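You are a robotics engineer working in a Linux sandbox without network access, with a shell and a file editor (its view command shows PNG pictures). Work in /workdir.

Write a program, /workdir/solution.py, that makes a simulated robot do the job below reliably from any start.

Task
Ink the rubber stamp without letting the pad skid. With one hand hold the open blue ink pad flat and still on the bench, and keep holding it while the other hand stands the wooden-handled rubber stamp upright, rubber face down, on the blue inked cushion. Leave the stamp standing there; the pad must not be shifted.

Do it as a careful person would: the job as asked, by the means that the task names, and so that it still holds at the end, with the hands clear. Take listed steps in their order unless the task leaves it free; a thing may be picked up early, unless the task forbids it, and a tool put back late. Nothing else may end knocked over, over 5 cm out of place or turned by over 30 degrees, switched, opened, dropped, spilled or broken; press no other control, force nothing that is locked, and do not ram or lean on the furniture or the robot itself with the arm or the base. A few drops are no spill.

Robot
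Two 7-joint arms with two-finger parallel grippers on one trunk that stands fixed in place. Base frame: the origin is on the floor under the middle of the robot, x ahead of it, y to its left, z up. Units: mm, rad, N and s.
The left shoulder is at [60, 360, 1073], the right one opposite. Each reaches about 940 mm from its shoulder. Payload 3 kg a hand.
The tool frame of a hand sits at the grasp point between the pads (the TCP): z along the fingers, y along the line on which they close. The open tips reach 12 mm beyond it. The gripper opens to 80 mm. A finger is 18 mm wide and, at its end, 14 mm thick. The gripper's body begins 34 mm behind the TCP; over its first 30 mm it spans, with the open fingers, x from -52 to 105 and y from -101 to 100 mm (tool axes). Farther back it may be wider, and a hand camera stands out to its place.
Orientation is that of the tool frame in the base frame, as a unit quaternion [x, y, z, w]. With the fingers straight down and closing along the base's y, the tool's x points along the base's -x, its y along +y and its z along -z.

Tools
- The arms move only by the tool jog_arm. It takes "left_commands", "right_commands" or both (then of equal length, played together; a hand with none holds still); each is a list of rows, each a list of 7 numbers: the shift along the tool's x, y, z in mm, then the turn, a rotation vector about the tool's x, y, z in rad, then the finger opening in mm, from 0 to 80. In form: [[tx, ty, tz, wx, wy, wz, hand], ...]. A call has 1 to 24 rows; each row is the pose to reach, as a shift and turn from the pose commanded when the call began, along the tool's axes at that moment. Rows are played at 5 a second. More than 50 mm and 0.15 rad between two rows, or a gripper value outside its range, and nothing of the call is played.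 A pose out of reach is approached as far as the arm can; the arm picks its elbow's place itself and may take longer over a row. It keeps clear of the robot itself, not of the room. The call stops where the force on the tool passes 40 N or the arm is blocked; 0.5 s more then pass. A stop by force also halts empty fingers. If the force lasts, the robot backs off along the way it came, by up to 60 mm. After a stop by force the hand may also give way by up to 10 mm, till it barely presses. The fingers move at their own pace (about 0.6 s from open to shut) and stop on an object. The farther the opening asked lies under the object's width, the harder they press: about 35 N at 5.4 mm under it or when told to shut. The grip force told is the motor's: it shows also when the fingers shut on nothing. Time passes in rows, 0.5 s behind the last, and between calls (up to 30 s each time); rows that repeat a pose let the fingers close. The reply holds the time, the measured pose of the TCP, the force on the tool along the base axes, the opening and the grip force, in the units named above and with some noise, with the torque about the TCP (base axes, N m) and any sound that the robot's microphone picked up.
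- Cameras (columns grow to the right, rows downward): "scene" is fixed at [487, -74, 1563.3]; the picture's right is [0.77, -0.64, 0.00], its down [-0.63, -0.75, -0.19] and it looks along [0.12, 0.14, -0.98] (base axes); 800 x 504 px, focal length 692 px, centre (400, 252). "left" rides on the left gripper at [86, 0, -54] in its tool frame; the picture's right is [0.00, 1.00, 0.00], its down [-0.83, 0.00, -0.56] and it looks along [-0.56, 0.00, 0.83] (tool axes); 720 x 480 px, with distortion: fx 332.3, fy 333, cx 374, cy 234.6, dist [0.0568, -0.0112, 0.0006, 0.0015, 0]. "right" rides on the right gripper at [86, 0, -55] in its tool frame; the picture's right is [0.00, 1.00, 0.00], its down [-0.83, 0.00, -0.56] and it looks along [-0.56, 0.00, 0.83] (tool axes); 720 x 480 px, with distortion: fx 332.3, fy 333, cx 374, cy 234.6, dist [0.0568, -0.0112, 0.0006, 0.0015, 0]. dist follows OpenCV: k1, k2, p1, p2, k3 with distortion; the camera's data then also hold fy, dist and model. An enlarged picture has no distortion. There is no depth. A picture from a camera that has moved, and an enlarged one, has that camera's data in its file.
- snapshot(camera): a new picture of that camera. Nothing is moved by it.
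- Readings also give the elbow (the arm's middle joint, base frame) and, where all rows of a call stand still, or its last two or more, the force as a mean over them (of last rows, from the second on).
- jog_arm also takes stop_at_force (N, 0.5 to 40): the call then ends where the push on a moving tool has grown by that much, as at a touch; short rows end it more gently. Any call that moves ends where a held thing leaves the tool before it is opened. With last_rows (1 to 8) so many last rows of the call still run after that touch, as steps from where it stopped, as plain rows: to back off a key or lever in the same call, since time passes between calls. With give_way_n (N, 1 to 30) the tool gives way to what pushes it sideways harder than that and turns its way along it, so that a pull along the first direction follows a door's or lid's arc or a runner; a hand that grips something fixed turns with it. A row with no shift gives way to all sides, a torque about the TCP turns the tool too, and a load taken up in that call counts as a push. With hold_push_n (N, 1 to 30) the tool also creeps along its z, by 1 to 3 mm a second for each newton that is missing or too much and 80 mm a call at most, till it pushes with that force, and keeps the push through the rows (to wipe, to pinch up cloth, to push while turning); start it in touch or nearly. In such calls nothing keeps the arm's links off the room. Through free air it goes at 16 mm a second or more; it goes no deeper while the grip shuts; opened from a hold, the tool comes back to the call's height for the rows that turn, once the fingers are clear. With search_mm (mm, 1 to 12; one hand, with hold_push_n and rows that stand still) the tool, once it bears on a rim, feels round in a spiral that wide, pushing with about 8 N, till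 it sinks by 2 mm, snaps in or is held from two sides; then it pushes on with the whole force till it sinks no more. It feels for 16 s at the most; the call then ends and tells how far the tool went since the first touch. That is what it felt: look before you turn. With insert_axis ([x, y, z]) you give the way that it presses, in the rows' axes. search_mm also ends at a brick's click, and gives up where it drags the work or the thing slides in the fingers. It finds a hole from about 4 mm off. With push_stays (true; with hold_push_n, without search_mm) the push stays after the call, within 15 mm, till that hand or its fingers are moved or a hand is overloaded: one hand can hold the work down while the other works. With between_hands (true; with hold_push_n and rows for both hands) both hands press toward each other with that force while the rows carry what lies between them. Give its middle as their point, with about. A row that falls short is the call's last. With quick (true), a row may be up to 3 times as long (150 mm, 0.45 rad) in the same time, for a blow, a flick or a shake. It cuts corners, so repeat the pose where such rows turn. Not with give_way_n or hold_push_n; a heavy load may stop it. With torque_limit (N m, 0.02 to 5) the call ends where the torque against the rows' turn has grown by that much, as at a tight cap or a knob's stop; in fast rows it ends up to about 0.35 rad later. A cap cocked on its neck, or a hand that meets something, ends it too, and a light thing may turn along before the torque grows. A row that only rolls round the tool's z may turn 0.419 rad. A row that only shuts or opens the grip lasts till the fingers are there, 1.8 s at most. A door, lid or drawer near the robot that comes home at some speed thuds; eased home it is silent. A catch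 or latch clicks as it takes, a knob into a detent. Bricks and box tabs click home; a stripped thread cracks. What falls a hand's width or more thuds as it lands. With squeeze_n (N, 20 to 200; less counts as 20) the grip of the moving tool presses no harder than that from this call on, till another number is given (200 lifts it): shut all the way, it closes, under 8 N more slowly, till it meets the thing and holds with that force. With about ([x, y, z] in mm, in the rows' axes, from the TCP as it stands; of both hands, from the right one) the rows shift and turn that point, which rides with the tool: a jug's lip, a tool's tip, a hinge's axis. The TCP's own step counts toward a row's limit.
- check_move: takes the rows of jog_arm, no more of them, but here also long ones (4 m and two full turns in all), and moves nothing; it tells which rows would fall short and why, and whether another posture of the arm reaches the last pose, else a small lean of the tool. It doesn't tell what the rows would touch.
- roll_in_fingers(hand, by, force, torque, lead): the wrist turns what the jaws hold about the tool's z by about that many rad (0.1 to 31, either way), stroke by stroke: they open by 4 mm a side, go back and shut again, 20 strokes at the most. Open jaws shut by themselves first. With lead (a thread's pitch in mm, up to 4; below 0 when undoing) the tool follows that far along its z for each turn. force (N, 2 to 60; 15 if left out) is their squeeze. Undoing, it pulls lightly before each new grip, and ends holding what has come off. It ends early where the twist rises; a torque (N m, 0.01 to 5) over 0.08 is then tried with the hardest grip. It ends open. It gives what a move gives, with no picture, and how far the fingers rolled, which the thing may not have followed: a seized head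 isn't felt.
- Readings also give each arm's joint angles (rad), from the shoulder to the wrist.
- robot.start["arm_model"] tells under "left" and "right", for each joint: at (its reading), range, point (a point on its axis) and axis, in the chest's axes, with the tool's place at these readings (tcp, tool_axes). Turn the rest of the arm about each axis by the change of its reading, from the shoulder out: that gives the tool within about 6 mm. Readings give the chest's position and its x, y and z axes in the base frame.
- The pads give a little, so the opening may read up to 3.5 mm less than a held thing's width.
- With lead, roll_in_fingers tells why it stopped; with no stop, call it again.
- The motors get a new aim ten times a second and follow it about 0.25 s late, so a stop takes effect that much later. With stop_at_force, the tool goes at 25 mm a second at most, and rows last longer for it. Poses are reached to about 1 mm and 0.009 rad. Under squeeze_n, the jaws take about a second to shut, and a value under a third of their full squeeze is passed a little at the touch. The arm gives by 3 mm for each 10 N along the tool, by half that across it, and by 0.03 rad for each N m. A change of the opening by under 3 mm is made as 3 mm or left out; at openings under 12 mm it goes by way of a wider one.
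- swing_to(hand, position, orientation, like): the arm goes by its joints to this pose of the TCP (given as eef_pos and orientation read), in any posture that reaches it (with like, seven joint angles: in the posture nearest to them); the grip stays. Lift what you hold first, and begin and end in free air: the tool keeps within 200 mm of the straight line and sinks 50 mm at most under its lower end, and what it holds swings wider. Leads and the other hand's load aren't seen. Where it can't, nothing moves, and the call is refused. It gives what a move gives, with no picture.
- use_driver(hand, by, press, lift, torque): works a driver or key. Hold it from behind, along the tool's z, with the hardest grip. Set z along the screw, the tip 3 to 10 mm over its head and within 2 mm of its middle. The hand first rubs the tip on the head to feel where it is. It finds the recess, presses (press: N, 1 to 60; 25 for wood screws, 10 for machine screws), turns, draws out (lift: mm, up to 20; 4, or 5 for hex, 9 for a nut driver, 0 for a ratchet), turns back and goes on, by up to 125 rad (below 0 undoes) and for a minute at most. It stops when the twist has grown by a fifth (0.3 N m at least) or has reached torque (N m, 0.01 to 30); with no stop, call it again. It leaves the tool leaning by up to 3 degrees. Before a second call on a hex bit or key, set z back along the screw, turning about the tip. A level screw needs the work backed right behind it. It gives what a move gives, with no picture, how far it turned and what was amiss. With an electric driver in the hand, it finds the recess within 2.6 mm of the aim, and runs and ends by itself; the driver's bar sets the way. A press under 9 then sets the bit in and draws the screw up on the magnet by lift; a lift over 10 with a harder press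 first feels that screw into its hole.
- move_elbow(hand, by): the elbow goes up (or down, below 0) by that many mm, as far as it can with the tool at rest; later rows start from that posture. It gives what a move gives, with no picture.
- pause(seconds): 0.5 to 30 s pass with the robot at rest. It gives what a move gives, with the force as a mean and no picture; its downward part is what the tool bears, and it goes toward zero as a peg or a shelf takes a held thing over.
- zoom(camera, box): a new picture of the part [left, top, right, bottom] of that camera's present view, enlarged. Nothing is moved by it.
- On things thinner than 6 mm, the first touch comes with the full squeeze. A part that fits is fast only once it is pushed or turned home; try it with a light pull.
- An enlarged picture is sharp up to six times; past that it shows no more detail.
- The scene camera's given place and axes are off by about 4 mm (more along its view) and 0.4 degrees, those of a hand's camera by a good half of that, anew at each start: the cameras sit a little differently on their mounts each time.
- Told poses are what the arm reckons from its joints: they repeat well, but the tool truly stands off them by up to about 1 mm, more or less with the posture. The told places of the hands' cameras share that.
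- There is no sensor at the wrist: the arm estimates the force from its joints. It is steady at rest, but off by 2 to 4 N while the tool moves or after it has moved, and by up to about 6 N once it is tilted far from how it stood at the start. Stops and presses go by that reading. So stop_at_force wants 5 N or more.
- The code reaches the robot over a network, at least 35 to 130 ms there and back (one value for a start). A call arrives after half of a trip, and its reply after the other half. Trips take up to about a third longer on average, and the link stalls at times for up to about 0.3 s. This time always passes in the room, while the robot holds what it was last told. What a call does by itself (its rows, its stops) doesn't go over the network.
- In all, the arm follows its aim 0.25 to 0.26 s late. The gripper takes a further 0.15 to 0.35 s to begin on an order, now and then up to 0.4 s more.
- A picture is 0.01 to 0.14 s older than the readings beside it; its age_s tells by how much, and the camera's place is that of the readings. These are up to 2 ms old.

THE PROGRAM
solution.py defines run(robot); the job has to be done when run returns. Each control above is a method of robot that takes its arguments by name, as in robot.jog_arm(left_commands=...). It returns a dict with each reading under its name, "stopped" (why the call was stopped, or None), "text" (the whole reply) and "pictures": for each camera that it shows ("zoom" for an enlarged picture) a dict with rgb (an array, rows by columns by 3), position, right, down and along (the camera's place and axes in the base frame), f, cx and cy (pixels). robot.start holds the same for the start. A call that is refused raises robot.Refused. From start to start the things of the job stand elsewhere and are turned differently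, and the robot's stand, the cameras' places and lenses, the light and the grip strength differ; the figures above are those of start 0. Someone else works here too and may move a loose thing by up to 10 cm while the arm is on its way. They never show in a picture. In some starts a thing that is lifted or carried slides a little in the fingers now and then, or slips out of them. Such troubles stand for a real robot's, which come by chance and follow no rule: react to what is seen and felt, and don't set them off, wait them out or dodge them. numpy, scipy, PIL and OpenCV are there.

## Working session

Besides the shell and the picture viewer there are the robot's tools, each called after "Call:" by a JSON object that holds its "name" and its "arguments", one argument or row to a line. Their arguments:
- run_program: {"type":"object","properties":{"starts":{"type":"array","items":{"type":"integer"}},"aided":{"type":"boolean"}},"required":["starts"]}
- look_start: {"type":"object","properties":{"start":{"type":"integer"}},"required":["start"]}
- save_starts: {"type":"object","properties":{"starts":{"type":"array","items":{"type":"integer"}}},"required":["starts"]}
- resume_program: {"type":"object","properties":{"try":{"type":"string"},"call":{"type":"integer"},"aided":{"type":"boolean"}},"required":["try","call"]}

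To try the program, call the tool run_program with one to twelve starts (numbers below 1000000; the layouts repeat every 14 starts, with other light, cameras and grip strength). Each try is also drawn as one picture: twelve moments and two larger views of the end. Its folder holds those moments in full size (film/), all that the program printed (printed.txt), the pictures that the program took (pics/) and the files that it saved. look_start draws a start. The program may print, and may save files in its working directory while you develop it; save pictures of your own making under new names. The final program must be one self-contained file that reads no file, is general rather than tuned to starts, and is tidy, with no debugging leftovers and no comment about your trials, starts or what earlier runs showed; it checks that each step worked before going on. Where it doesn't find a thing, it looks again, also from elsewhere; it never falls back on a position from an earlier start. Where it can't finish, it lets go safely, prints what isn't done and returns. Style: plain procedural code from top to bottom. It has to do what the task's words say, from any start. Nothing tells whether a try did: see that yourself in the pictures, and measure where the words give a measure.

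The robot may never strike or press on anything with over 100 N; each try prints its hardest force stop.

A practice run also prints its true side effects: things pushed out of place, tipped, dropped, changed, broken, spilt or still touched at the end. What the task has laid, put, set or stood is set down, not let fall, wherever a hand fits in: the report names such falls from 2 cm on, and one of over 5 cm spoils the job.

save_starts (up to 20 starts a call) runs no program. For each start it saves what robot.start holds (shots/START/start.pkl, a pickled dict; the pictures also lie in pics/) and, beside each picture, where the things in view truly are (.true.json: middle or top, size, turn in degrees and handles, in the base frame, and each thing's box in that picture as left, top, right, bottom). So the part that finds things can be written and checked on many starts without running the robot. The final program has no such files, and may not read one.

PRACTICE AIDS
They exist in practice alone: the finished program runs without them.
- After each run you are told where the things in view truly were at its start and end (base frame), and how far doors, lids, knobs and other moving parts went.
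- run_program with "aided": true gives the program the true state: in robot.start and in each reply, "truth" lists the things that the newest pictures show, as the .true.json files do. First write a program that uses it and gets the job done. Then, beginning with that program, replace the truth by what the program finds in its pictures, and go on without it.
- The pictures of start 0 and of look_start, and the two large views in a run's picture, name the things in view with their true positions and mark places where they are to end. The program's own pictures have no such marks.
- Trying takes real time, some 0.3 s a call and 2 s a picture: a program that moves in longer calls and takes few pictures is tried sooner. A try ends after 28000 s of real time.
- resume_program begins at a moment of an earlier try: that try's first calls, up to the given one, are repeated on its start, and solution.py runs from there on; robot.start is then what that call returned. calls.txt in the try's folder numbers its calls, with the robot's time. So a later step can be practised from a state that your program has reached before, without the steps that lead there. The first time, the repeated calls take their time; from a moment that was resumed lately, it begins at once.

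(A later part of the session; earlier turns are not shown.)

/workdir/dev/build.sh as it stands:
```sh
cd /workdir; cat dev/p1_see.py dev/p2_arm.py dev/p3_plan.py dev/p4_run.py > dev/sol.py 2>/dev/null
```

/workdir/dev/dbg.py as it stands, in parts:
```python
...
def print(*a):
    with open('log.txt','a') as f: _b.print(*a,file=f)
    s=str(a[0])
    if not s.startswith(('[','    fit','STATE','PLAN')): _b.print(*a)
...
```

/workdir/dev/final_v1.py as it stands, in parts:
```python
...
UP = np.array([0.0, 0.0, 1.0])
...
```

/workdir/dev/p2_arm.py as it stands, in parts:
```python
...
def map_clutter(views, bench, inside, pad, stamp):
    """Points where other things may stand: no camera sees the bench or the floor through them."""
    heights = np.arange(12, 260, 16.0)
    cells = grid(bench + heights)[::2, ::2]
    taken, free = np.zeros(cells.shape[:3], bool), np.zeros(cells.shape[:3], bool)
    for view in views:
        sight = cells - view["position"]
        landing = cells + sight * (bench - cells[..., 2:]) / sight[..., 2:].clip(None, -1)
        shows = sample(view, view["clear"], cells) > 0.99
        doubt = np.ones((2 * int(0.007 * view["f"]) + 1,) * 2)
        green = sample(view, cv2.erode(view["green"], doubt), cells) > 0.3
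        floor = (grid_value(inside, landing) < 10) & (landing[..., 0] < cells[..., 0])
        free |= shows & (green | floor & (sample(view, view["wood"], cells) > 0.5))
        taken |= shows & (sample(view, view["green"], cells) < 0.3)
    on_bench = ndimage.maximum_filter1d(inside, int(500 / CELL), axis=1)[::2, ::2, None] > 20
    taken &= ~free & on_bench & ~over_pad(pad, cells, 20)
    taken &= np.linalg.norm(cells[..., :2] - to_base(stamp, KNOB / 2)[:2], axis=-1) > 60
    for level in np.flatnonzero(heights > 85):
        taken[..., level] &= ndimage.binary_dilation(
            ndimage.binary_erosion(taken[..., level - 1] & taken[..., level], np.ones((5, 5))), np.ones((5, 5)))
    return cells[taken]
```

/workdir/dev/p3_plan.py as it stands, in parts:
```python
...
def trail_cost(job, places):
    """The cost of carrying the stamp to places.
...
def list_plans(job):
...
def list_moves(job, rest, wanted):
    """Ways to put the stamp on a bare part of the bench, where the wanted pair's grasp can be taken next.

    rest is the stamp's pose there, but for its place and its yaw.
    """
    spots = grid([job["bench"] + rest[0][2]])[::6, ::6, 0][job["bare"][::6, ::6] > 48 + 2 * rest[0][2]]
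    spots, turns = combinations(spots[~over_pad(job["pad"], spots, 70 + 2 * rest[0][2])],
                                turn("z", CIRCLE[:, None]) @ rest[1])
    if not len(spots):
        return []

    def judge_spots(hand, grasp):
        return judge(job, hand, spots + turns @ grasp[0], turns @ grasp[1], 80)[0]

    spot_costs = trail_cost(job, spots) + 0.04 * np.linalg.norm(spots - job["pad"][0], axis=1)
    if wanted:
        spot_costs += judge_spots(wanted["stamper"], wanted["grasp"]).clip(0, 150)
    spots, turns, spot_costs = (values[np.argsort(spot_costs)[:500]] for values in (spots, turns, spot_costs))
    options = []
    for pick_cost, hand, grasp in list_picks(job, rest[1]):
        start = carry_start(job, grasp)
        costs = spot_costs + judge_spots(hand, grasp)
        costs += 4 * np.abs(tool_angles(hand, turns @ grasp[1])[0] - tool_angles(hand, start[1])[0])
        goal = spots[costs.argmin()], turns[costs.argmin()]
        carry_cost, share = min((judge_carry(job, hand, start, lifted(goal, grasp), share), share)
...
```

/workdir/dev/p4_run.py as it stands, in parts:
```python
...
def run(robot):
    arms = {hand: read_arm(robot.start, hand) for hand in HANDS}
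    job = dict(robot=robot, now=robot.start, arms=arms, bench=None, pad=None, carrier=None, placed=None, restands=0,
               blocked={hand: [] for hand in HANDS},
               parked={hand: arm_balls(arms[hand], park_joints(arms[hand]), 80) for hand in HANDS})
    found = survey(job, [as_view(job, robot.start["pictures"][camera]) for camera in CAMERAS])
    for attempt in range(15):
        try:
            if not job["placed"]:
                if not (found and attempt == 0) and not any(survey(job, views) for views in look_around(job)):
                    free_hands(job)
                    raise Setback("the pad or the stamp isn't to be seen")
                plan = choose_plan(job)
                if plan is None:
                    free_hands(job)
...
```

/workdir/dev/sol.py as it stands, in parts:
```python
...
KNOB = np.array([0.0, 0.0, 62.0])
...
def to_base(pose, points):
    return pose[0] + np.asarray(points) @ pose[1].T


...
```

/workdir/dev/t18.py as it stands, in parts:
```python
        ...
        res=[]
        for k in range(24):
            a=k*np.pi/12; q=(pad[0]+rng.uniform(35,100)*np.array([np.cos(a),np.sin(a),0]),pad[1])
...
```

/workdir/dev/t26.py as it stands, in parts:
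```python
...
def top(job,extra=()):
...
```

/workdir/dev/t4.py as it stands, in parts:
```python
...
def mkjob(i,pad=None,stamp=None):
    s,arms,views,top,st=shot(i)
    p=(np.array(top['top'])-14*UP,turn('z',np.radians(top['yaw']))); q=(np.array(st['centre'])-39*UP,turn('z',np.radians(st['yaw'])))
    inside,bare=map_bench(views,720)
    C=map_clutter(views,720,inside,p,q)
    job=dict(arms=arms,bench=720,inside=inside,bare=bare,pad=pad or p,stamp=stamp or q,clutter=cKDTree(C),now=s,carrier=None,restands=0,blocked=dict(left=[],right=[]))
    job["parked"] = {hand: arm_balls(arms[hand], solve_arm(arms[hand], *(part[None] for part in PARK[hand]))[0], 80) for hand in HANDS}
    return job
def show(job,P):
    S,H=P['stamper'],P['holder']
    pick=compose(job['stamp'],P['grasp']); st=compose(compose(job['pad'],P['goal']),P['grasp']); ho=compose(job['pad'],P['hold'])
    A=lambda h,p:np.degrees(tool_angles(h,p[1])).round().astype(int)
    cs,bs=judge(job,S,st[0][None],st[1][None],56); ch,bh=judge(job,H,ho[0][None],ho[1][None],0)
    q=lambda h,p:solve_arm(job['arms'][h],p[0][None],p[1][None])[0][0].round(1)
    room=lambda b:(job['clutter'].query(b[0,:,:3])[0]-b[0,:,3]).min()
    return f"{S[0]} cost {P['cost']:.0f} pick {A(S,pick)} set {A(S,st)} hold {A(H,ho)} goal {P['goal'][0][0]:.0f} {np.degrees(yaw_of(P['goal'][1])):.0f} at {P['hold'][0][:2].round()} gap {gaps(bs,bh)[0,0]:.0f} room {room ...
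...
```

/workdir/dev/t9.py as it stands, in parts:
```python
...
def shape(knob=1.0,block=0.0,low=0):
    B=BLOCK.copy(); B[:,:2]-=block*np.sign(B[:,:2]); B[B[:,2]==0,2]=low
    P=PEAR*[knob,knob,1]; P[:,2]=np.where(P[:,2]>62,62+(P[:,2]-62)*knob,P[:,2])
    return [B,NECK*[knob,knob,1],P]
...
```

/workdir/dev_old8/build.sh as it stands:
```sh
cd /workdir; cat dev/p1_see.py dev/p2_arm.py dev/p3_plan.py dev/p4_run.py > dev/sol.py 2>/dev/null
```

View /workdir/pics/a.png

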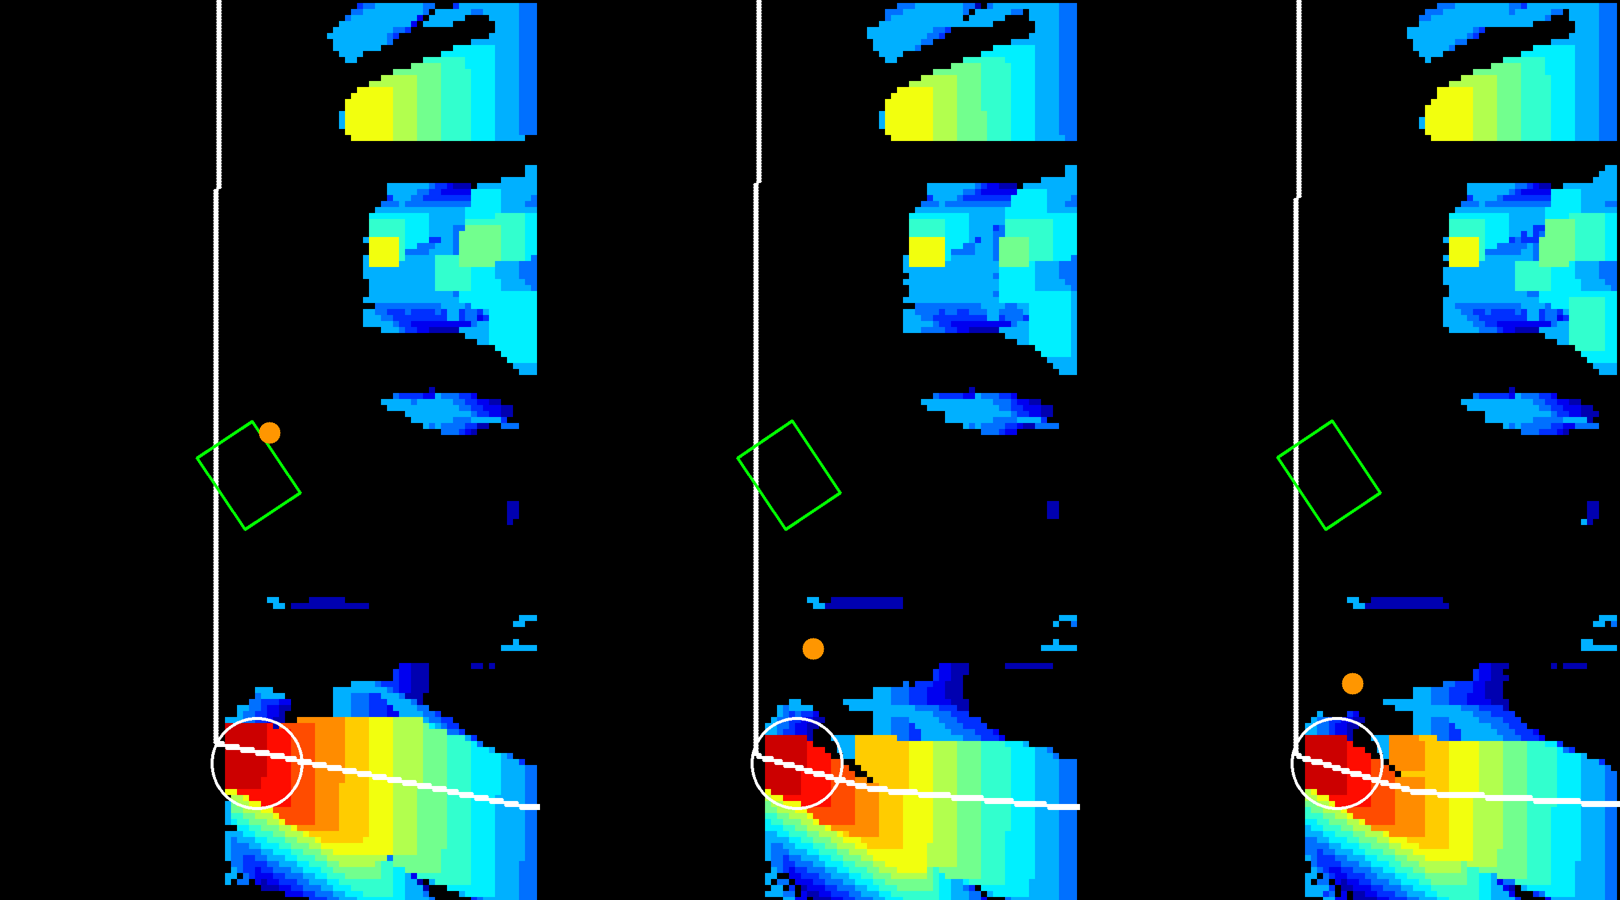

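```bash
cd /workdir/dev; python - <<'E'
def sub(f,a,b):
    s=open(f).read(); assert s.count(a)==1,(f,a,s.count(a)); open(f,'w').write(s.replace(a,b))
sub('p2_arm.py','''        taken[..., level] &= ndimage.binary_dilation(
            ndimage.binary_erosion(taken[..., level - 1] & taken[..., level], np.ones((5, 5))), np.ones((5, 5)))
''','''        thick = ndimage.minimum_filter(taken[..., level - 1] & taken[..., level], 5)
        taken[..., level] &= ndimage.maximum_filter(thick, 23)
''')
sub('p2_arm.py','''    """Points where other things may stand: no camera sees the bench or the floor through them."""
''','''    """Points where other things may stand: no camera sees the bench or the floor through them.

    High up, thin parts count only beside thick ones; alone they are the lines of sight to flat things.
    """
''')
E
sh build.sh; python t26.py | cut -c1-190
```

```text
survey True stamp [750.  28. 736.] knob [810.  13. 736.]
left False 175 pick [-201.  -24.    4.] room -9 at [801. 117. 951.  19.] | goal [750. 210. 736.] [-81. -24.   4.] lying 1 room -4 at [838. 122. 879.  24.]
left False 322 pick [-201.  -24.    4.] room -9 at [801. 117. 951.  19.] | goal [750. 210. 736.] [-126.  -24.    4.] lying 1 room -6 at [838. 212. 879.  24.]
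left False 329 pick [-194.  -25.    0.] room -4 at [864.   0. 959.  24.] | goal [750. 330. 736.] [ 61. -25.   0.] lying 1 room -38 at [789. 166. 987.  58.]
left False 357 pick [-187.  -24.   -4.] room -7 at [866.   3. 958.  24.] | goal [750. 270. 736.] [ 68. -24.  -4.] lying 1 room -41 at [822. 142. 965.  48.]
left False 379 pick [-187.  -24.   -4.] room -7 at [866.   3. 958.  24.] | goal [750. 210. 736.] [ 68. -24.  -4.] lying 1 room -39 at [804. 181. 963.  48.]
left False 393 pick [-194.  -25.    0.] room -4 at [864.   0. 959.  24.] | goal [750. 210. 736.] [ 76. -25.   0.] lying 1 room -41 at [820. 174. 962.  48.]
survey True stamp [ 756. -332.  736.] knob [ 695. -318.  736.]
right True 157 pick [167. -40.  -0.] room 14 at [ 646. -389.  904.   26.] 
right True 157 pick [167. -40.  -0.] room 14 at [ 646. -389.  904.   26.] 
right True 160 pick [167. -40.  -0.] room 14 at [ 646. -389.  904.   26.] 
right True 160 pick [167. -40.  -0.] room 14 at [ 646. -389.  904.   26.] 
right False 130 pick [-13.  22.   0.] room -0 at [ 661. -393.  912.   26.] | goal [ 720. -210.  720.] [105. -68.   0.] stand 1 room 1 at [ 750. -240.  808.   15.]
right False 150 pick [-19.  21.  -4.] room 11 at [ 654. -384.  917.   26.] | goal [ 720. -210.  720.] [ 90. -68. -20.] stand 1 room -1 at [ 741. -241.  797.   14.]
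right False 175 pick [167. -40.  -0.] room 14 at [ 646. -389.  904.   26.] | goal [ 720. -210.  720.] [-30.  50.   0.] stand 0.5 room -1 at [ 747. -261.  804.   15.]
right False 182 pick [-13.  10.   0.] room -8 at [ 671. -395.  904.   26.] | goal [ 720. -210.  720.] [105. -80.   0.] stand 1 room -2 at [ 688. -373.  911.   29.]
right False 191 pick [153. -43.  -1.] room 30 at [ 700. -231.  778.   26.] | goal [ 720. -210.  720.] [-45.  45.  20.] stand 0.5 room 2 at [ 762. -257.  824.   26.]
right False 195 pick [ -1.  19. -12.] room -1 at [ 675. -385.  928.   26.] | goal [ 720. -210.  720.] [135. -68.  20.] stand 1 room -1 at [ 738. -252.  801.   14.]
right False 207 pick [-15.  10.  -5.] room -2 at [ 669. -389.  921.   26.] | goal [ 720. -210.  720.] [ 90. -80. -20.] stand 1 room -0 at [ 742. -239.  798.   14.]
right False 208 pick [-24.  19.  12.] room 8 at [ 651. -396.  896.   26.] | goal [ 720. -210.  720.] [ 75. -68. -20.] stand 1 room -8 at [ 747. -253.  801.   15.]
right False 101 pick [-13.  22.   0.] room -0 at [ 661. -393.  912.   26.] | goal [780. 150. 736.] [32. 22.  0.] lying 1 room 23 at [ 650. -391.  861.   26.]
right False 110 pick [-19.  21.  -4.] room 11 at [ 654. -384.  917.   26.] | goal [ 840. -390.  736.] [-79.  21.  -4.] lying 1 room 4 at [ 765. -226.  809.   24.]
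right False 111 pick [-13.  22.   0.] room -0 at [ 661. -393.  912.   26.] | goal [ 840. -390.  736.] [-73.  22.   0.] lying 1 room -2 at [ 750. -232.  808.   24.]
right False 116 pick [-19.  21.  -4.] room 11 at [ 654. -384.  917.   26.] | goal [780. 150. 736.] [26. 21. -4.] lying 1 room 29 at [ 709. -234.  828.   26.]
right False 129 pick [-13.  10.   0.] room -8 at [ 671. -395.  904.   26.] | goal [ 840. -390.  736.] [-73.  10.   0.] lying 1 room 0 at [ 672. -378.  911.   29.]
right False 136 pick [155. -38.   1.] room 28 at [ 702. -232.  779.   26.] | goal [750. 210. 736.] [215. -38.   1.] lying 1 room 33 at [ 702. -232.  825.   26.]
right False 137 pick [167. -40.  -0.] room 14 at [ 646. -389.  904.   26.] | goal [750. 210. 736.] [212. -40.  -0.] lying 1 room 36 at [ 646. -389.  825.   26.]
right False 141 pick [155. -38.   1.] room 28 at [ 702. -232.  779.   26.] | goal [780. 150. 736.] [215. -38.   1.] lying 1 room 33 at [ 702. -232.  825.   26.]
survey True stamp [ 754. -390.  736.] knob [ 694. -377.  736.]
right True 225 pick [155. -38.   1.] room -3 at [ 678. -420.  861.   13.] 
right True 228 pick [155. -38.   1.] room -3 at [ 678. -420.  861.   13.] 
right True 229 pick [155. -38.   1.] room -3 at [ 678. -420.  861.   13.] 
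right True 233 pick [155. -38.   1.] room -3 at [ 678. -420.  861.   13.] 
right False 222 pick [-18.  21.  -4.] room -7 at [ 675. -425.  877.   14.] | goal [ 720. -210.  720.] [ 90. -68. -20.] stand 1 room -11 at [ 668. -424.  866.   26.]
right False 230 pick [153. -43.  -1.] room -2 at [ 677. -420.  860.   13.] | goal [ 720. -210.  720.] [-45.  45.  20.] stand 0 room 18 at [ 707. -398.  879.   24.]
right False 258 pick [155. -38.   1.] room -3 at [ 678. -420.  861.   13.] | goal [ 720. -210.  720.] [-45.  50.  20.] stand 0 room 15 at [ 710. -405.  872.   24.]
right False 273 pick [-24.  19.  12.] room -7 at [ 675. -427.  864.   14.] | goal [ 720. -210.  720.] [ 75. -68. -20.] stand 1 room -19 at [ 684. -421.  890.   29.]
right False 275 pick [-12.  22.   0.] room -11 at [ 681. -428.  874.   14.] | goal [ 720. -210.  720.] [105. -68.   0.] stand 0 room -10 at [ 694. -421.  917.   29.]
right False 354 pick [-12.  10.   0.] room -18 at [ 674. -434.  904.   26.] | goal [ 720. -210.  720.] [105. -80.   0.] stand 1 room -18 at [ 672. -427.  865.   28.]
right False 361 pick [-15.  10.  -5.] room -18 at [ 673. -427.  909.   26.] | goal [ 720. -210.  720.] [ 90. -80. -20.] stand 1 room -14 at [ 689. -424.  872.   26.]
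right False 379 pick [-6. 21.  4.] room -18 at [ 672. -439.  908.   26.] | goal [ 720. -210.  720.] [120. -68.  20.] stand 1 room -20 at [ 677. -437.  900.   29.]
right False 173 pick [155. -38.   1.] room -3 at [ 678. -420.  861.   13.] | goal [780. 180. 736.] [215. -38.   1.] lying 1 room 22 at [ 641. -417.  827.   26.]
right False 177 pick [-18.  21.  -4.] room -7 at [ 675. -425.  877.   14.] | goal [780. 150. 736.] [27. 21. -4.] lying 1 room 5 at [ 660. -424.  837.   26.]
right False 187 pick [155. -38.   1.] room -3 at [ 678. -420.  861.   13.] | goal [ 900. -360.  736.] [125. -38.   1.] lying 1 room 2 at [ 778. -377.  894.   24.]
right False 197 pick [153. -43.  -1.] room -2 at [ 677. -420.  860.   13.] | goal [780. 180. 736.] [213. -43.  -1.] lying 1 room 26 at [ 637. -414.  823.   26.]
right False 200 pick [-18.  21.  -4.] room -7 at [ 675. -425.  877.   14.] | goal [ 870. -360.  736.] [-33.  21.  -4.] lying 1 room -13 at [ 678. -419.  866.   26.]
right False 205 pick [153. -43.  -1.] room -2 at [ 677. -420.  860.   13.] | goal [780. 150. 736.] [213. -43.  -1.] lying 1 room 26 at [ 637. -414.  823.   26.]
right False 220 pick [-12.  22.   0.] room -11 at [ 681. -428.  874.   14.] | goal [780. 150. 736.] [33. 22.  0.] lying 1 room -2 at [ 655. -423.  861.   28.]
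right False 250 pick [-12.  22.   0.] room -11 at [ 681. -428.  874.   14.] | goal [ 870. -360.  736.] [-27.  22.   0.] lying 1 room -22 at [ 683. -430.  861.   26.]
```

View /workdir/pics/a.png

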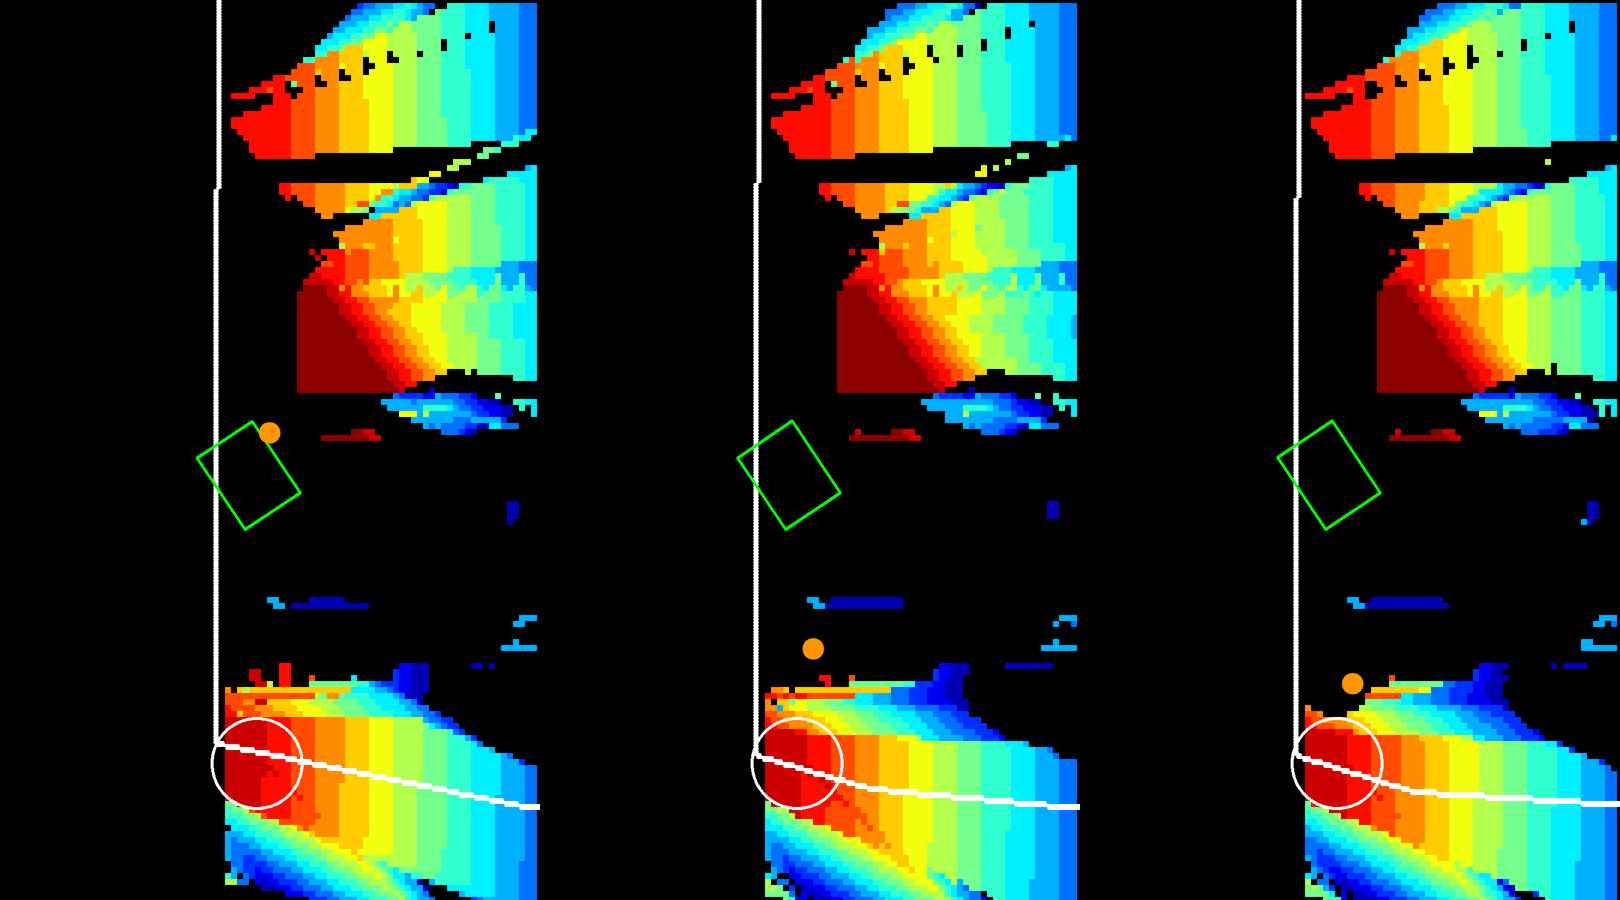

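```bash
cd /workdir/dev; python - <<'E'
def sub(f,a,b):
    s=open(f).read(); assert s.count(a)==1,(f,a,s.count(a)); open(f,'w').write(s.replace(a,b))
sub('p2_arm.py','''    taken &= np.linalg.norm(cells[..., :2] - to_base(stamp, KNOB / 2)[:2], axis=-1) > 60
    for level in np.flatnonzero(heights > 85):
        thick = ndimage.minimum_filter(taken[..., level - 1] & taken[..., level], 5)
        taken[..., level] &= ndimage.maximum_filter(thick, 23)
    return cells[taken]
''','''    taken &= (np.linalg.norm(cells[..., :2] - to_base(stamp, KNOB / 2)[:2], axis=-1) > 60) | (heights > 85)
    thick = taken.copy()
    for level in np.flatnonzero(heights > 85):
        thick[..., level] = ndimage.binary_opening(thick[..., level - 1] & thick[..., level], np.ones((5, 5)))
    beside_tall = ndimage.maximum_filter(thick[..., heights > 185].any(-1), 17)
    return cells[thick | taken & beside_tall[..., None]]
''')
sub('p2_arm.py','only beside thick ones; alone','only beside tall, thick ones; alone')
E
sh build.sh; python t26.py | cut -c1-190
```

```text
survey True stamp [750.  28. 736.] knob [810.  13. 736.]
left False 44 pick [-194.  -25.    0.] room 93 at [864.   0. 834.  24.] | goal [780. 150. 736.] [-74. -25.   0.] lying 1 room 46 at [847. 207. 830.  26.]
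left False 90 pick [-201.  -24.    4.] room 94 at [864.  -3. 833.  24.] | goal [780. 150. 736.] [-81. -24.   4.] lying 1 room 53 at [843. 195. 835.  26.]
left False 93 pick [-187.  -24.   -4.] room 89 at [866.   3. 833.  24.] | goal [780. 210. 736.] [-67. -24.  -4.] lying 1 room 37 at [855. 209. 826.  26.]
left False 261 pick [-194.  -25.    0.] room 93 at [864.   0. 834.  24.] | goal [780. 150. 736.] [ 46. -25.   0.] lying 1 room 101 at [828.  67. 855.  26.]
left False 308 pick [-187.  -24.   -4.] room 89 at [866.   3. 833.  24.] | goal [780. 150. 736.] [ 38. -24.  -4.] lying 1 room 99 at [847.   2. 827.  26.]
left False 319 pick [-201.  -24.    4.] room 94 at [864.  -3. 833.  24.] | goal [780. 150. 736.] [ 54. -24.   4.] lying 1 room 88 at [831.  67. 826.  26.]
survey True stamp [ 756. -332.  736.] knob [ 695. -318.  736.]
right True 141 pick [167. -40.  -0.] room 14 at [ 646. -389.  904.   26.] 
right True 144 pick [167. -40.  -0.] room 14 at [ 646. -389.  904.   26.] 
right True 145 pick [167. -40.  -0.] room 14 at [ 646. -389.  904.   26.] 
right True 145 pick [167. -40.  -0.] room 14 at [ 646. -389.  904.   26.] 
right False 130 pick [-13.  22.   0.] room -0 at [ 661. -393.  912.   26.] | goal [ 720. -210.  720.] [105. -68.   0.] stand 1 room 1 at [ 750. -240.  808.   15.]
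right False 150 pick [-19.  21.  -4.] room 11 at [ 654. -384.  917.   26.] | goal [ 720. -210.  720.] [ 90. -68. -20.] stand 1 room -1 at [ 741. -241.  797.   14.]
right False 175 pick [167. -40.  -0.] room 14 at [ 646. -389.  904.   26.] | goal [ 720. -210.  720.] [-30.  50.   0.] stand 0.5 room -1 at [ 747. -261.  804.   15.]
right False 182 pick [-13.  10.   0.] room -8 at [ 671. -395.  904.   26.] | goal [ 720. -210.  720.] [105. -80.   0.] stand 1 room -2 at [ 688. -373.  911.   29.]
right False 191 pick [153. -43.  -1.] room 30 at [ 700. -231.  778.   26.] | goal [ 720. -210.  720.] [-45.  45.  20.] stand 0.5 room 2 at [ 762. -257.  824.   26.]
right False 195 pick [ -1.  19. -12.] room -1 at [ 675. -385.  928.   26.] | goal [ 720. -210.  720.] [135. -68.  20.] stand 1 room -1 at [ 738. -252.  801.   14.]
right False 207 pick [-15.  10.  -5.] room -2 at [ 669. -389.  921.   26.] | goal [ 720. -210.  720.] [ 90. -80. -20.] stand 1 room -0 at [ 742. -239.  798.   14.]
right False 208 pick [-24.  19.  12.] room 8 at [ 651. -396.  896.   26.] | goal [ 720. -210.  720.] [ 75. -68. -20.] stand 1 room -8 at [ 747. -253.  801.   15.]
right False 101 pick [-13.  22.   0.] room -0 at [ 661. -393.  912.   26.] | goal [780. 150. 736.] [32. 22.  0.] lying 1 room 23 at [ 650. -391.  861.   26.]
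right False 110 pick [-19.  21.  -4.] room 11 at [ 654. -384.  917.   26.] | goal [ 840. -390.  736.] [-79.  21.  -4.] lying 1 room 4 at [ 765. -226.  809.   24.]
right False 111 pick [-13.  22.   0.] room -0 at [ 661. -393.  912.   26.] | goal [ 840. -390.  736.] [-73.  22.   0.] lying 1 room -2 at [ 750. -232.  808.   24.]
right False 116 pick [-19.  21.  -4.] room 11 at [ 654. -384.  917.   26.] | goal [780. 150. 736.] [26. 21. -4.] lying 1 room 29 at [ 709. -234.  828.   26.]
right False 129 pick [-13.  10.   0.] room -8 at [ 671. -395.  904.   26.] | goal [ 840. -390.  736.] [-73.  10.   0.] lying 1 room 0 at [ 672. -378.  911.   29.]
right False 136 pick [155. -38.   1.] room 28 at [ 702. -232.  779.   26.] | goal [750. 210. 736.] [215. -38.   1.] lying 1 room 33 at [ 702. -232.  825.   26.]
right False 137 pick [167. -40.  -0.] room 14 at [ 646. -389.  904.   26.] | goal [750. 210. 736.] [212. -40.  -0.] lying 1 room 36 at [ 646. -389.  825.   26.]
right False 142 pick [167. -40.  -0.] room 14 at [ 646. -389.  904.   26.] | goal [780. 150. 736.] [212. -40.  -0.] lying 1 room 36 at [ 646. -389.  825.   26.]
survey True stamp [ 754. -390.  736.] knob [ 694. -377.  736.]
right True 265 pick [155. -38.   1.] room -4 at [ 711. -382.  883.   24.] 
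right True 266 pick [153. -43.  -1.] room -3 at [ 714. -387.  963.   24.] 
right True 269 pick [155. -38.   1.] room -4 at [ 711. -382.  883.   24.] 
right True 270 pick [155. -38.   1.] room -4 at [ 711. -382.  883.   24.] 
right False 239 pick [-18.  21.  -4.] room -10 at [ 666. -405.  915.   26.] | goal [ 720. -210.  720.] [ 90. -68. -20.] stand 1 room -15 at [ 677. -394.  909.   29.]
right False 283 pick [153. -43.  -1.] room -3 at [ 714. -387.  963.   24.] | goal [ 720. -210.  720.] [-45.  45.  20.] stand 0.5 room -11 at [ 755. -246.  797.   17.]
right False 284 pick [-12.  22.   0.] room -14 at [ 669. -412.  912.   26.] | goal [ 720. -210.  720.] [105. -68.   0.] stand 1 room -22 at [ 693. -406.  904.   29.]
right False 310 pick [155. -38.   1.] room -4 at [ 711. -382.  883.   24.] | goal [ 720. -210.  720.] [-45.  50.  20.] stand 1 room -14 at [ 728. -390.  894.   24.]
right False 318 pick [-24.  19.  12.] room -15 at [ 691. -408.  909.   17.] | goal [ 720. -210.  720.] [ 75. -68. -20.] stand 1 room -20 at [ 717. -395.  890.   29.]
right False 374 pick [-12.  10.   0.] room -20 at [ 679. -414.  904.   26.] | goal [ 720. -210.  720.] [105. -80.   0.] stand 1 room -24 at [ 684. -397.  913.   32.]
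right False 390 pick [-6. 21.  4.] room -20 at [ 674. -419.  910.   26.] | goal [ 720. -210.  720.] [120. -68.  20.] stand 1 room -23 at [ 698. -392.  903.   32.]
right False 392 pick [-15.  10.  -5.] room -23 at [ 678. -408.  907.   26.] | goal [ 720. -210.  720.] [ 90. -80. -20.] stand 1 room -21 at [ 681. -409.  916.   29.]
right False 185 pick [-18.  21.  -4.] room -10 at [ 666. -405.  915.   26.] | goal [780. 150. 736.] [27. 21. -4.] lying 1 room 5 at [ 660. -424.  837.   26.]
right False 221 pick [-18.  21.  -4.] room -10 at [ 666. -405.  915.   26.] | goal [ 870. -360.  736.] [-33.  21.  -4.] lying 1 room -17 at [ 687. -389.  909.   29.]
right False 228 pick [-12.  22.   0.] room -14 at [ 669. -412.  912.   26.] | goal [780. 150. 736.] [33. 22.  0.] lying 1 room -2 at [ 655. -423.  861.   28.]
right False 232 pick [-12.  22.   0.] room -14 at [ 669. -412.  912.   26.] | goal [ 870. -360.  736.] [-57.  22.   0.] lying 1 room -10 at [ 669. -395.  904.   29.]
right False 256 pick [155. -38.   1.] room -4 at [ 711. -382.  883.   24.] | goal [780. 180. 736.] [215. -38.   1.] lying 1 room -14 at [ 728. -390.  894.   24.]
right False 262 pick [155. -38.   1.] room -4 at [ 711. -382.  883.   24.] | goal [ 900. -360.  736.] [125. -38.   1.] lying 1 room -14 at [ 728. -390.  894.   24.]
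right False 265 pick [153. -43.  -1.] room -3 at [ 714. -387.  963.   24.] | goal [780. 180. 736.] [213. -43.  -1.] lying 1 room -10 at [ 718. -389.  896.   24.]
right False 273 pick [153. -43.  -1.] room -3 at [ 714. -387.  963.   24.] | goal [780. 150. 736.] [213. -43.  -1.] lying 1 room -10 at [ 718. -389.  896.   24.]
```

View /workdir/pics/a.png

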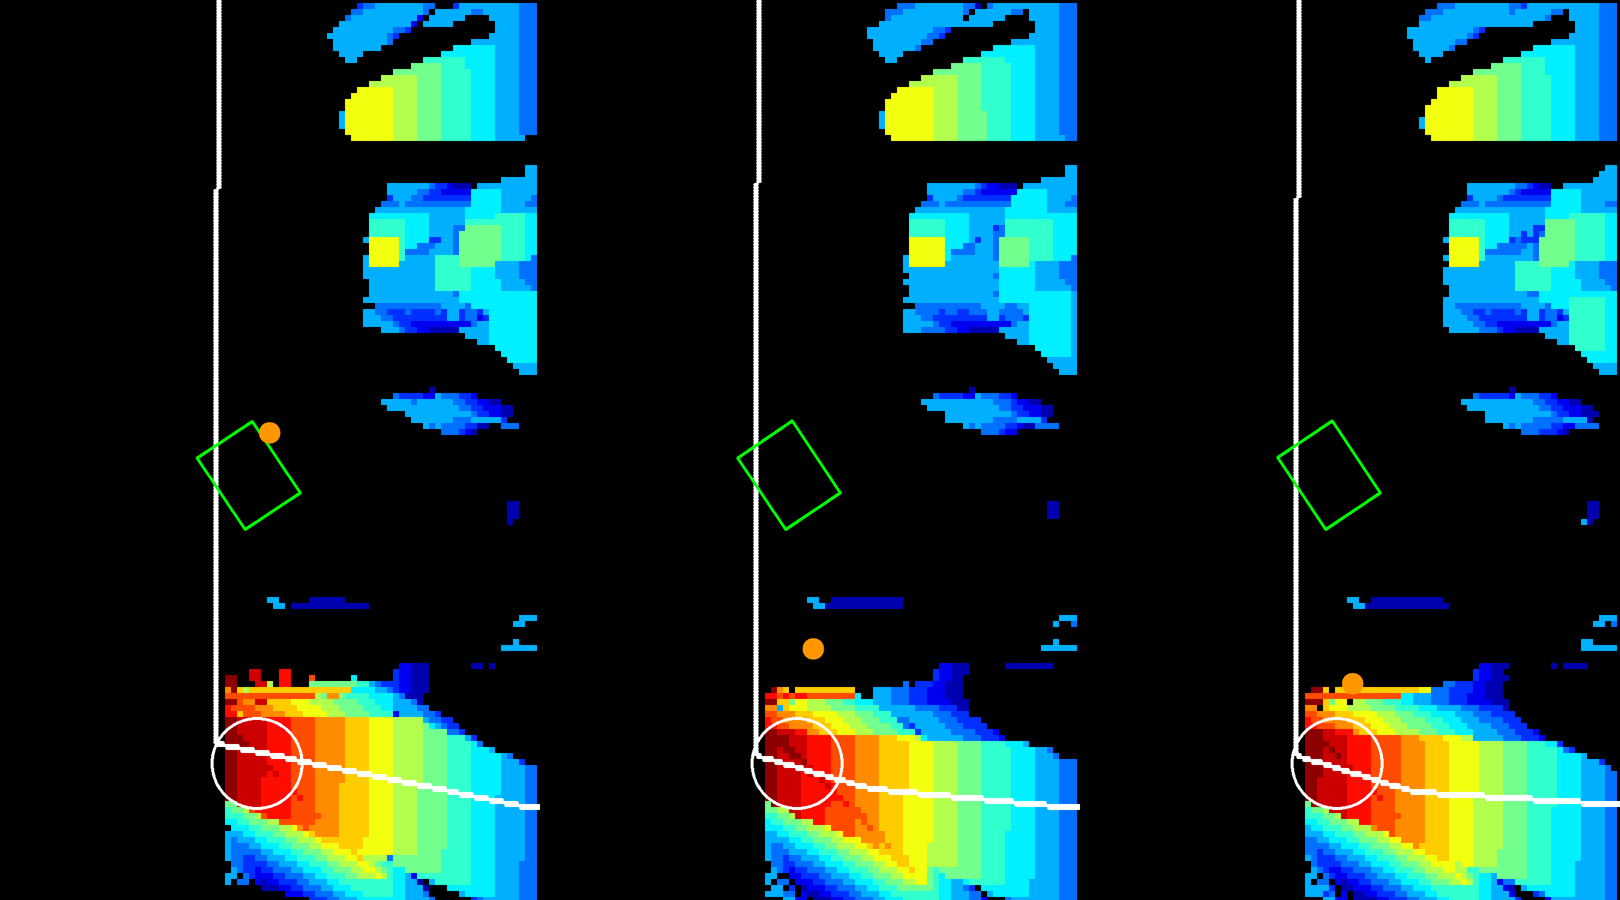

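```bash
cd /workdir/dev; python - <<'E'
def sub(f,a,b):
    s=open(f).read(); assert s.count(a)==1,(f,a,s.count(a)); open(f,'w').write(s.replace(a,b))
sub('p3_plan.py','''    spot_costs = trail_cost(job, spots) + 0.04 * np.linalg.norm(spots - job["pad"][0], axis=1)
''','''    spot_costs = trail_cost(job, spots) + 0.04 * np.linalg.norm(spots - job["pad"][0], axis=1)
    spot_costs += 0.6 * (170 - job["clutter"].query(spots * [1, 1, 0] + (job["bench"] + 230) * UP)[0]).clip(0)
''')
sub('p3_plan.py','"""Ways to put the stamp on a bare part of the bench, where the wanted pair\'s grasp can be taken next.','"""Ways to put the stamp on bare bench, away from tall things, where the wanted pair\'s grasp can be taken next.')
sub('p4_run.py','range(15)','range(24)')
E
sh build.sh; python t26.py | grep -v "right True" | cut -c1-190 | awk 'NR<4||/lying/' | head -22
cat > t27.py <<'E'
import t4,importlib.util,os
from t4 import *
spec=importlib.util.spec_from_file_location('old','/workdir/dev/final_v1.py'); old=importlib.util.module_from_spec(spec); spec.loader.exec_module(old)
new=t4.map_clutter
ids=sorted(int(x) for x in os.listdir('/workdir/shots'))[int(sys.argv[1])::2]
for i in ids:
    out=[]
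    for f in (old.map_clutter,new):
        t4.map_clutter=f; job=mkjob(i); P=list_plans(job); out.append((len(job['clutter'].data),show(job,P[0]) if P else None))
    print(i,i%14,out[0][0],out[1][0],'same' if out[0][1]==out[1][1] else '\n   %s\n   %s'%(out[0][1][:150],out[1][1] and out[1][1][:150]),flush=True)
E
(python t27.py 0 > /tmp/c0.txt 2>&1 &) ; (python t27.py 1 > /tmp/c1.txt 2>&1 &); sleep 480; cat /tmp/c0.txt /tmp/c1.txt
```

```text
survey True stamp [750.  28. 736.] knob [810.  13. 736.]
left False 44 pick [-194.  -25.    0.] room 93 at [864.   0. 834.  24.] | goal [780. 150. 736.] [-74. -25.   0.] lying 1 room 46 at [847. 207. 830.  26.]
left False 90 pick [-201.  -24.    4.] room 94 at [864.  -3. 833.  24.] | goal [780. 150. 736.] [-81. -24.   4.] lying 1 room 53 at [843. 195. 835.  26.]
left False 93 pick [-187.  -24.   -4.] room 89 at [866.   3. 833.  24.] | goal [780. 210. 736.] [-67. -24.  -4.] lying 1 room 37 at [855. 209. 826.  26.]
left False 261 pick [-194.  -25.    0.] room 93 at [864.   0. 834.  24.] | goal [780. 150. 736.] [ 46. -25.   0.] lying 1 room 101 at [828.  67. 855.  26.]
left False 308 pick [-187.  -24.   -4.] room 89 at [866.   3. 833.  24.] | goal [780. 150. 736.] [ 38. -24.  -4.] lying 1 room 99 at [847.   2. 827.  26.]
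left False 319 pick [-201.  -24.    4.] room 94 at [864.  -3. 833.  24.] | goal [780. 150. 736.] [ 54. -24.   4.] lying 1 room 88 at [831.  67. 826.  26.]
right False 101 pick [-13.  22.   0.] room -0 at [ 661. -393.  912.   26.] | goal [780. 150. 736.] [32. 22.  0.] lying 1 room 23 at [ 650. -391.  861.   26.]
right False 102 pick [-13.  22.   0.] room -0 at [ 661. -393.  912.   26.] | goal [780. 150. 736.] [32. 22.  0.] lying 1 room 23 at [ 650. -391.  861.   26.]
right False 116 pick [-19.  21.  -4.] room 11 at [ 654. -384.  917.   26.] | goal [780. 150. 736.] [41. 21. -4.] lying 1 room 29 at [ 709. -234.  828.   26.]
right False 116 pick [-19.  21.  -4.] room 11 at [ 654. -384.  917.   26.] | goal [780. 150. 736.] [26. 21. -4.] lying 1 room 29 at [ 709. -234.  828.   26.]
right False 136 pick [155. -38.   1.] room 28 at [ 702. -232.  779.   26.] | goal [750. 210. 736.] [215. -38.   1.] lying 1 room 33 at [ 702. -232.  825.   26.]
right False 137 pick [167. -40.  -0.] room 14 at [ 646. -389.  904.   26.] | goal [750. 210. 736.] [212. -40.  -0.] lying 1 room 36 at [ 646. -389.  825.   26.]
right False 141 pick [155. -38.   1.] room 28 at [ 702. -232.  779.   26.] | goal [780. 150. 736.] [215. -38.   1.] lying 1 room 33 at [ 702. -232.  825.   26.]
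right False 142 pick [167. -40.  -0.] room 14 at [ 646. -389.  904.   26.] | goal [780. 150. 736.] [212. -40.  -0.] lying 1 room 36 at [ 646. -389.  825.   26.]
right False 185 pick [-18.  21.  -4.] room -10 at [ 666. -405.  915.   26.] | goal [780. 150. 736.] [42. 21. -4.] lying 1 room 5 at [ 660. -424.  837.   26.]
right False 185 pick [-18.  21.  -4.] room -10 at [ 666. -405.  915.   26.] | goal [780. 150. 736.] [27. 21. -4.] lying 1 room 5 at [ 660. -424.  837.   26.]
right False 228 pick [-12.  22.   0.] room -14 at [ 669. -412.  912.   26.] | goal [780. 150. 736.] [33. 22.  0.] lying 1 room -2 at [ 655. -423.  861.   28.]
right False 228 pick [-12.  22.   0.] room -14 at [ 669. -412.  912.   26.] | goal [780. 150. 736.] [33. 22.  0.] lying 1 room -2 at [ 655. -423.  861.   28.]
right False 256 pick [155. -38.   1.] room -4 at [ 711. -382.  883.   24.] | goal [780. 180. 736.] [215. -38.   1.] lying 1 room -14 at [ 728. -390.  894.   24.]
right False 264 pick [155. -38.   1.] room -4 at [ 711. -382.  883.   24.] | goal [780. 150. 736.] [215. -38.   1.] lying 1 room -14 at [ 728. -390.  894.   24.]
right False 265 pick [153. -43.  -1.] room -3 at [ 714. -387.  963.   24.] | goal [780. 180. 736.] [213. -43.  -1.] lying 1 room -10 at [ 718. -389.  896.   24.]
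Still running in the background as job /tmp/bash_jobs.1000/7b5769ca4b43 (pid 11379).
```

```bash
cat /tmp/c0.txt /tmp/c1.txt; pgrep -f t27
```

```text
0 0 5757 8141 same
2 2 4438 5464 same
4 4 2486 5282 same
6 6 3794 6956 
   l cost 98 pick [  3   0 -20] set [-20   0 -20] hold [10 24  0] goal 0 0 at [-34.  91.] gap 23 room 45 7 aside [  0. 120.] q4 1.0 1.1 2.1
   l cost 199 pick [-27  38 -20] set [-65  38 -20] hold [-5 28  0] goal 10 -15 at [-33.  92.] gap 17 room 27 21 aside [  0. 170.] q4 1.4 1.3 2.1
8 8 3807 7082 same
10 10 6826 7797 
   r cost 86 pick [80 38  0] set [57 38  0] hold [-108   24    0] goal 10 0 at [-38.  60.] gap 28 room 84 19 aside [  -0. -120.] q4 1.4 1.3 1.3
   r cost 108 pick [35 45  0] set [12 45  0] hold [-183   15   12] goal 0 0 at [-2. 75.] gap 27 room 125 30 aside [  -0. -120.] q4 1.5 1.3 0.9
12 12 10031 15179 same
14 0 5268 7132 same
16 2 3720 5433 same
18 4 3864 5668 
   r cost 62 pick [95 20  0] set [82 20  0] hold [-53  24   0] goal 0 -180 at [-37.  88.] gap 35 room 31 69 aside [104. -60.] q4 1.3 1.8 1.6
   r cost 62 pick [95 20  0] set [82 20  0] hold [-53  24   0] goal 0 -180 at [-37.  88.] gap 35 room 31 69 aside [120.   0.] q4 1.3 1.8 1.6
20 6 8352 13525 
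   l cost 103 pick [-72  20   0] set [-95  20   0] hold [70 24  0] goal 10 0 at [-38.  87.] gap 23 room 39 56 aside [  0. 170.] q4 1.1 1.3 2.0
   l cost 106 pick [48 10  0] set [-155   10    0] hold [55 24  0] goal 10 180 at [-37.  88.] gap 37 room 20 57 aside [  0. 120.] q4 1.0 0.8 2.1
22 8 2294 4612 same
24 10 3808 4331 same
26 12 9368 12128 same
28 0 5898 7875 
   r cost 38 pick [-11  20   0] set [131  20   0] hold [-34  15   0] goal 0 180 at [-35.  88.] gap 35 room 123 180 aside [  60. -104.] q4 1.2 1.7 2.2
   r cost 38 pick [-11  20   0] set [131  20   0] hold [-34  15   0] goal 0 180 at [-35.  88.] gap 35 room 123 143 aside [  60. -104.] q4 1.2 1.7 2.2
30 2 6199 8629 same
32 4 5721 8353 same
34 6 3983 6087 
   l cost 47 pick [-87  20   0] set [-110   20    0] hold [40 24  0] goal 10 0 at [-36.  89.] gap 36 room 126 24 aside [  0. 120.] q4 1.0 1.1 2.1
   l cost 131 pick [18 20 20] set [-170   20   20] hold [10 15  0] goal 0 -165 at [-34.  89.] gap 38 room 91 48 aside [  0. 120.] q4 0.9 0.9 2.0
36 8 7577 11319 same
38 10 7840 8564 same
40 12 7965 11186 same
42 0 5453 6217 same
44 2 6599 8446 same
46 4 4248 9370 same
48 6 6520 10324 same
1 1 5269 5600 same
3 3 4113 6505 same
5 5 4133 6652 same
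7 7 6956 7284 same
9 9 5202 5422 same
11 11 7119 7799 same
13 13 2771 3787 same
15 1 1897 3569 same
17 3 4945 7962 same
19 5 8016 9495 same
21 7 7399 8922 same
23 9 6088 8565 
   l cost 84 pick [-135   20   20] set [-148   20   20] hold [ 62  24 -12] goal 0 0 at [31. 91.] gap 36 room 52 18 aside [  0. 170.] q4 1.9 1.0 1.8
   l cost 89 pick [-135   20   20] set [-148   20   20] hold [ 62  24 -12] goal 0 0 at [31. 91.] gap 36 room 51 18 aside [-60. 104.] q4 1.9 1.0 1.8
25 11 6054 6252 same
27 13 5534 6541 same
29 1 3202 3364 same
31 3 5033 8511 same
33 5 3801 4958 same
35 7 5572 5807 same
37 9 6196 10897 same
39 11 6832 9745 same
41 13 5001 8111 
   r cost 60 pick [86 20  0] set [109  20   0] hold [-41  15   0] goal 0 0 at [32. 89.] gap 35 room 102 118 aside [  60. -104.] q4 1.0 1.3 1.6
   r cost 61 pick [56 20  0] set [79 20  0] hold [-56  24   0] goal 0 0 at [33. 91.] gap 39 room 120 111 aside [104. -60.] q4 1.2 1.5 1.6
43 1 3833 5979 same
45 3 2657 5854 same
47 5 6499 8265 same
49 7 3314 3479 same
51 9 3758 3868 same
53 11 8955 12978 
   l cost 55 pick [-3 10  0] set [-121   10    0] hold [29 24  0] goal 0 0 at [-34.  91.] gap 36 room 99 38 aside [  0. 120.] q4 1.8 1.0 2.3
   l cost 62 pick [-3 20  0] set [-121   20    0] hold [29 15  0] goal 0 0 at [-34.  89.] gap 32 room 102 32 aside [  0. 120.] q4 1.9 1.0 2.2
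55 13 4924 7079 
   r cost 60 pick [86 20  0] set [109  20   0] hold [-41  15   0] goal 0 0 at [32. 89.] gap 35 room 47 171 aside [  60. -104.] q4 1.0 1.3 1.6
   r cost 60 pick [86 20  0] set [109  20   0] hold [-41  15   0] goal 0 0 at [32. 89.] gap 35 room 47 166 aside [  60. -104.] q4 1.0 1.3 1.6
11395
11397
```

```bash
cd /workdir/dev; pkill -f t27; cat > t28.py <<'E'
import t4,importlib.util,os
from t4 import *
from t26 import top
spec=importlib.util.spec_from_file_location('old','/workdir/dev/final_v1.py'); old=importlib.util.module_from_spec(spec); spec.loader.exec_module(old)
new=t4.map_clutter; R=[]
for f in (old.map_clutter,new):
    t4.map_clutter=f; R.append(np.hstack([top(mkjob(int(i))) for i in sys.argv[1:]]))
im=np.vstack(R); Image.fromarray(im).resize((im.shape[1]//3,im.shape[0]//3)).save('/workdir/pics/a.png')
E
python t28.py 6 34 10 20 53
```

```text
(no output)
```

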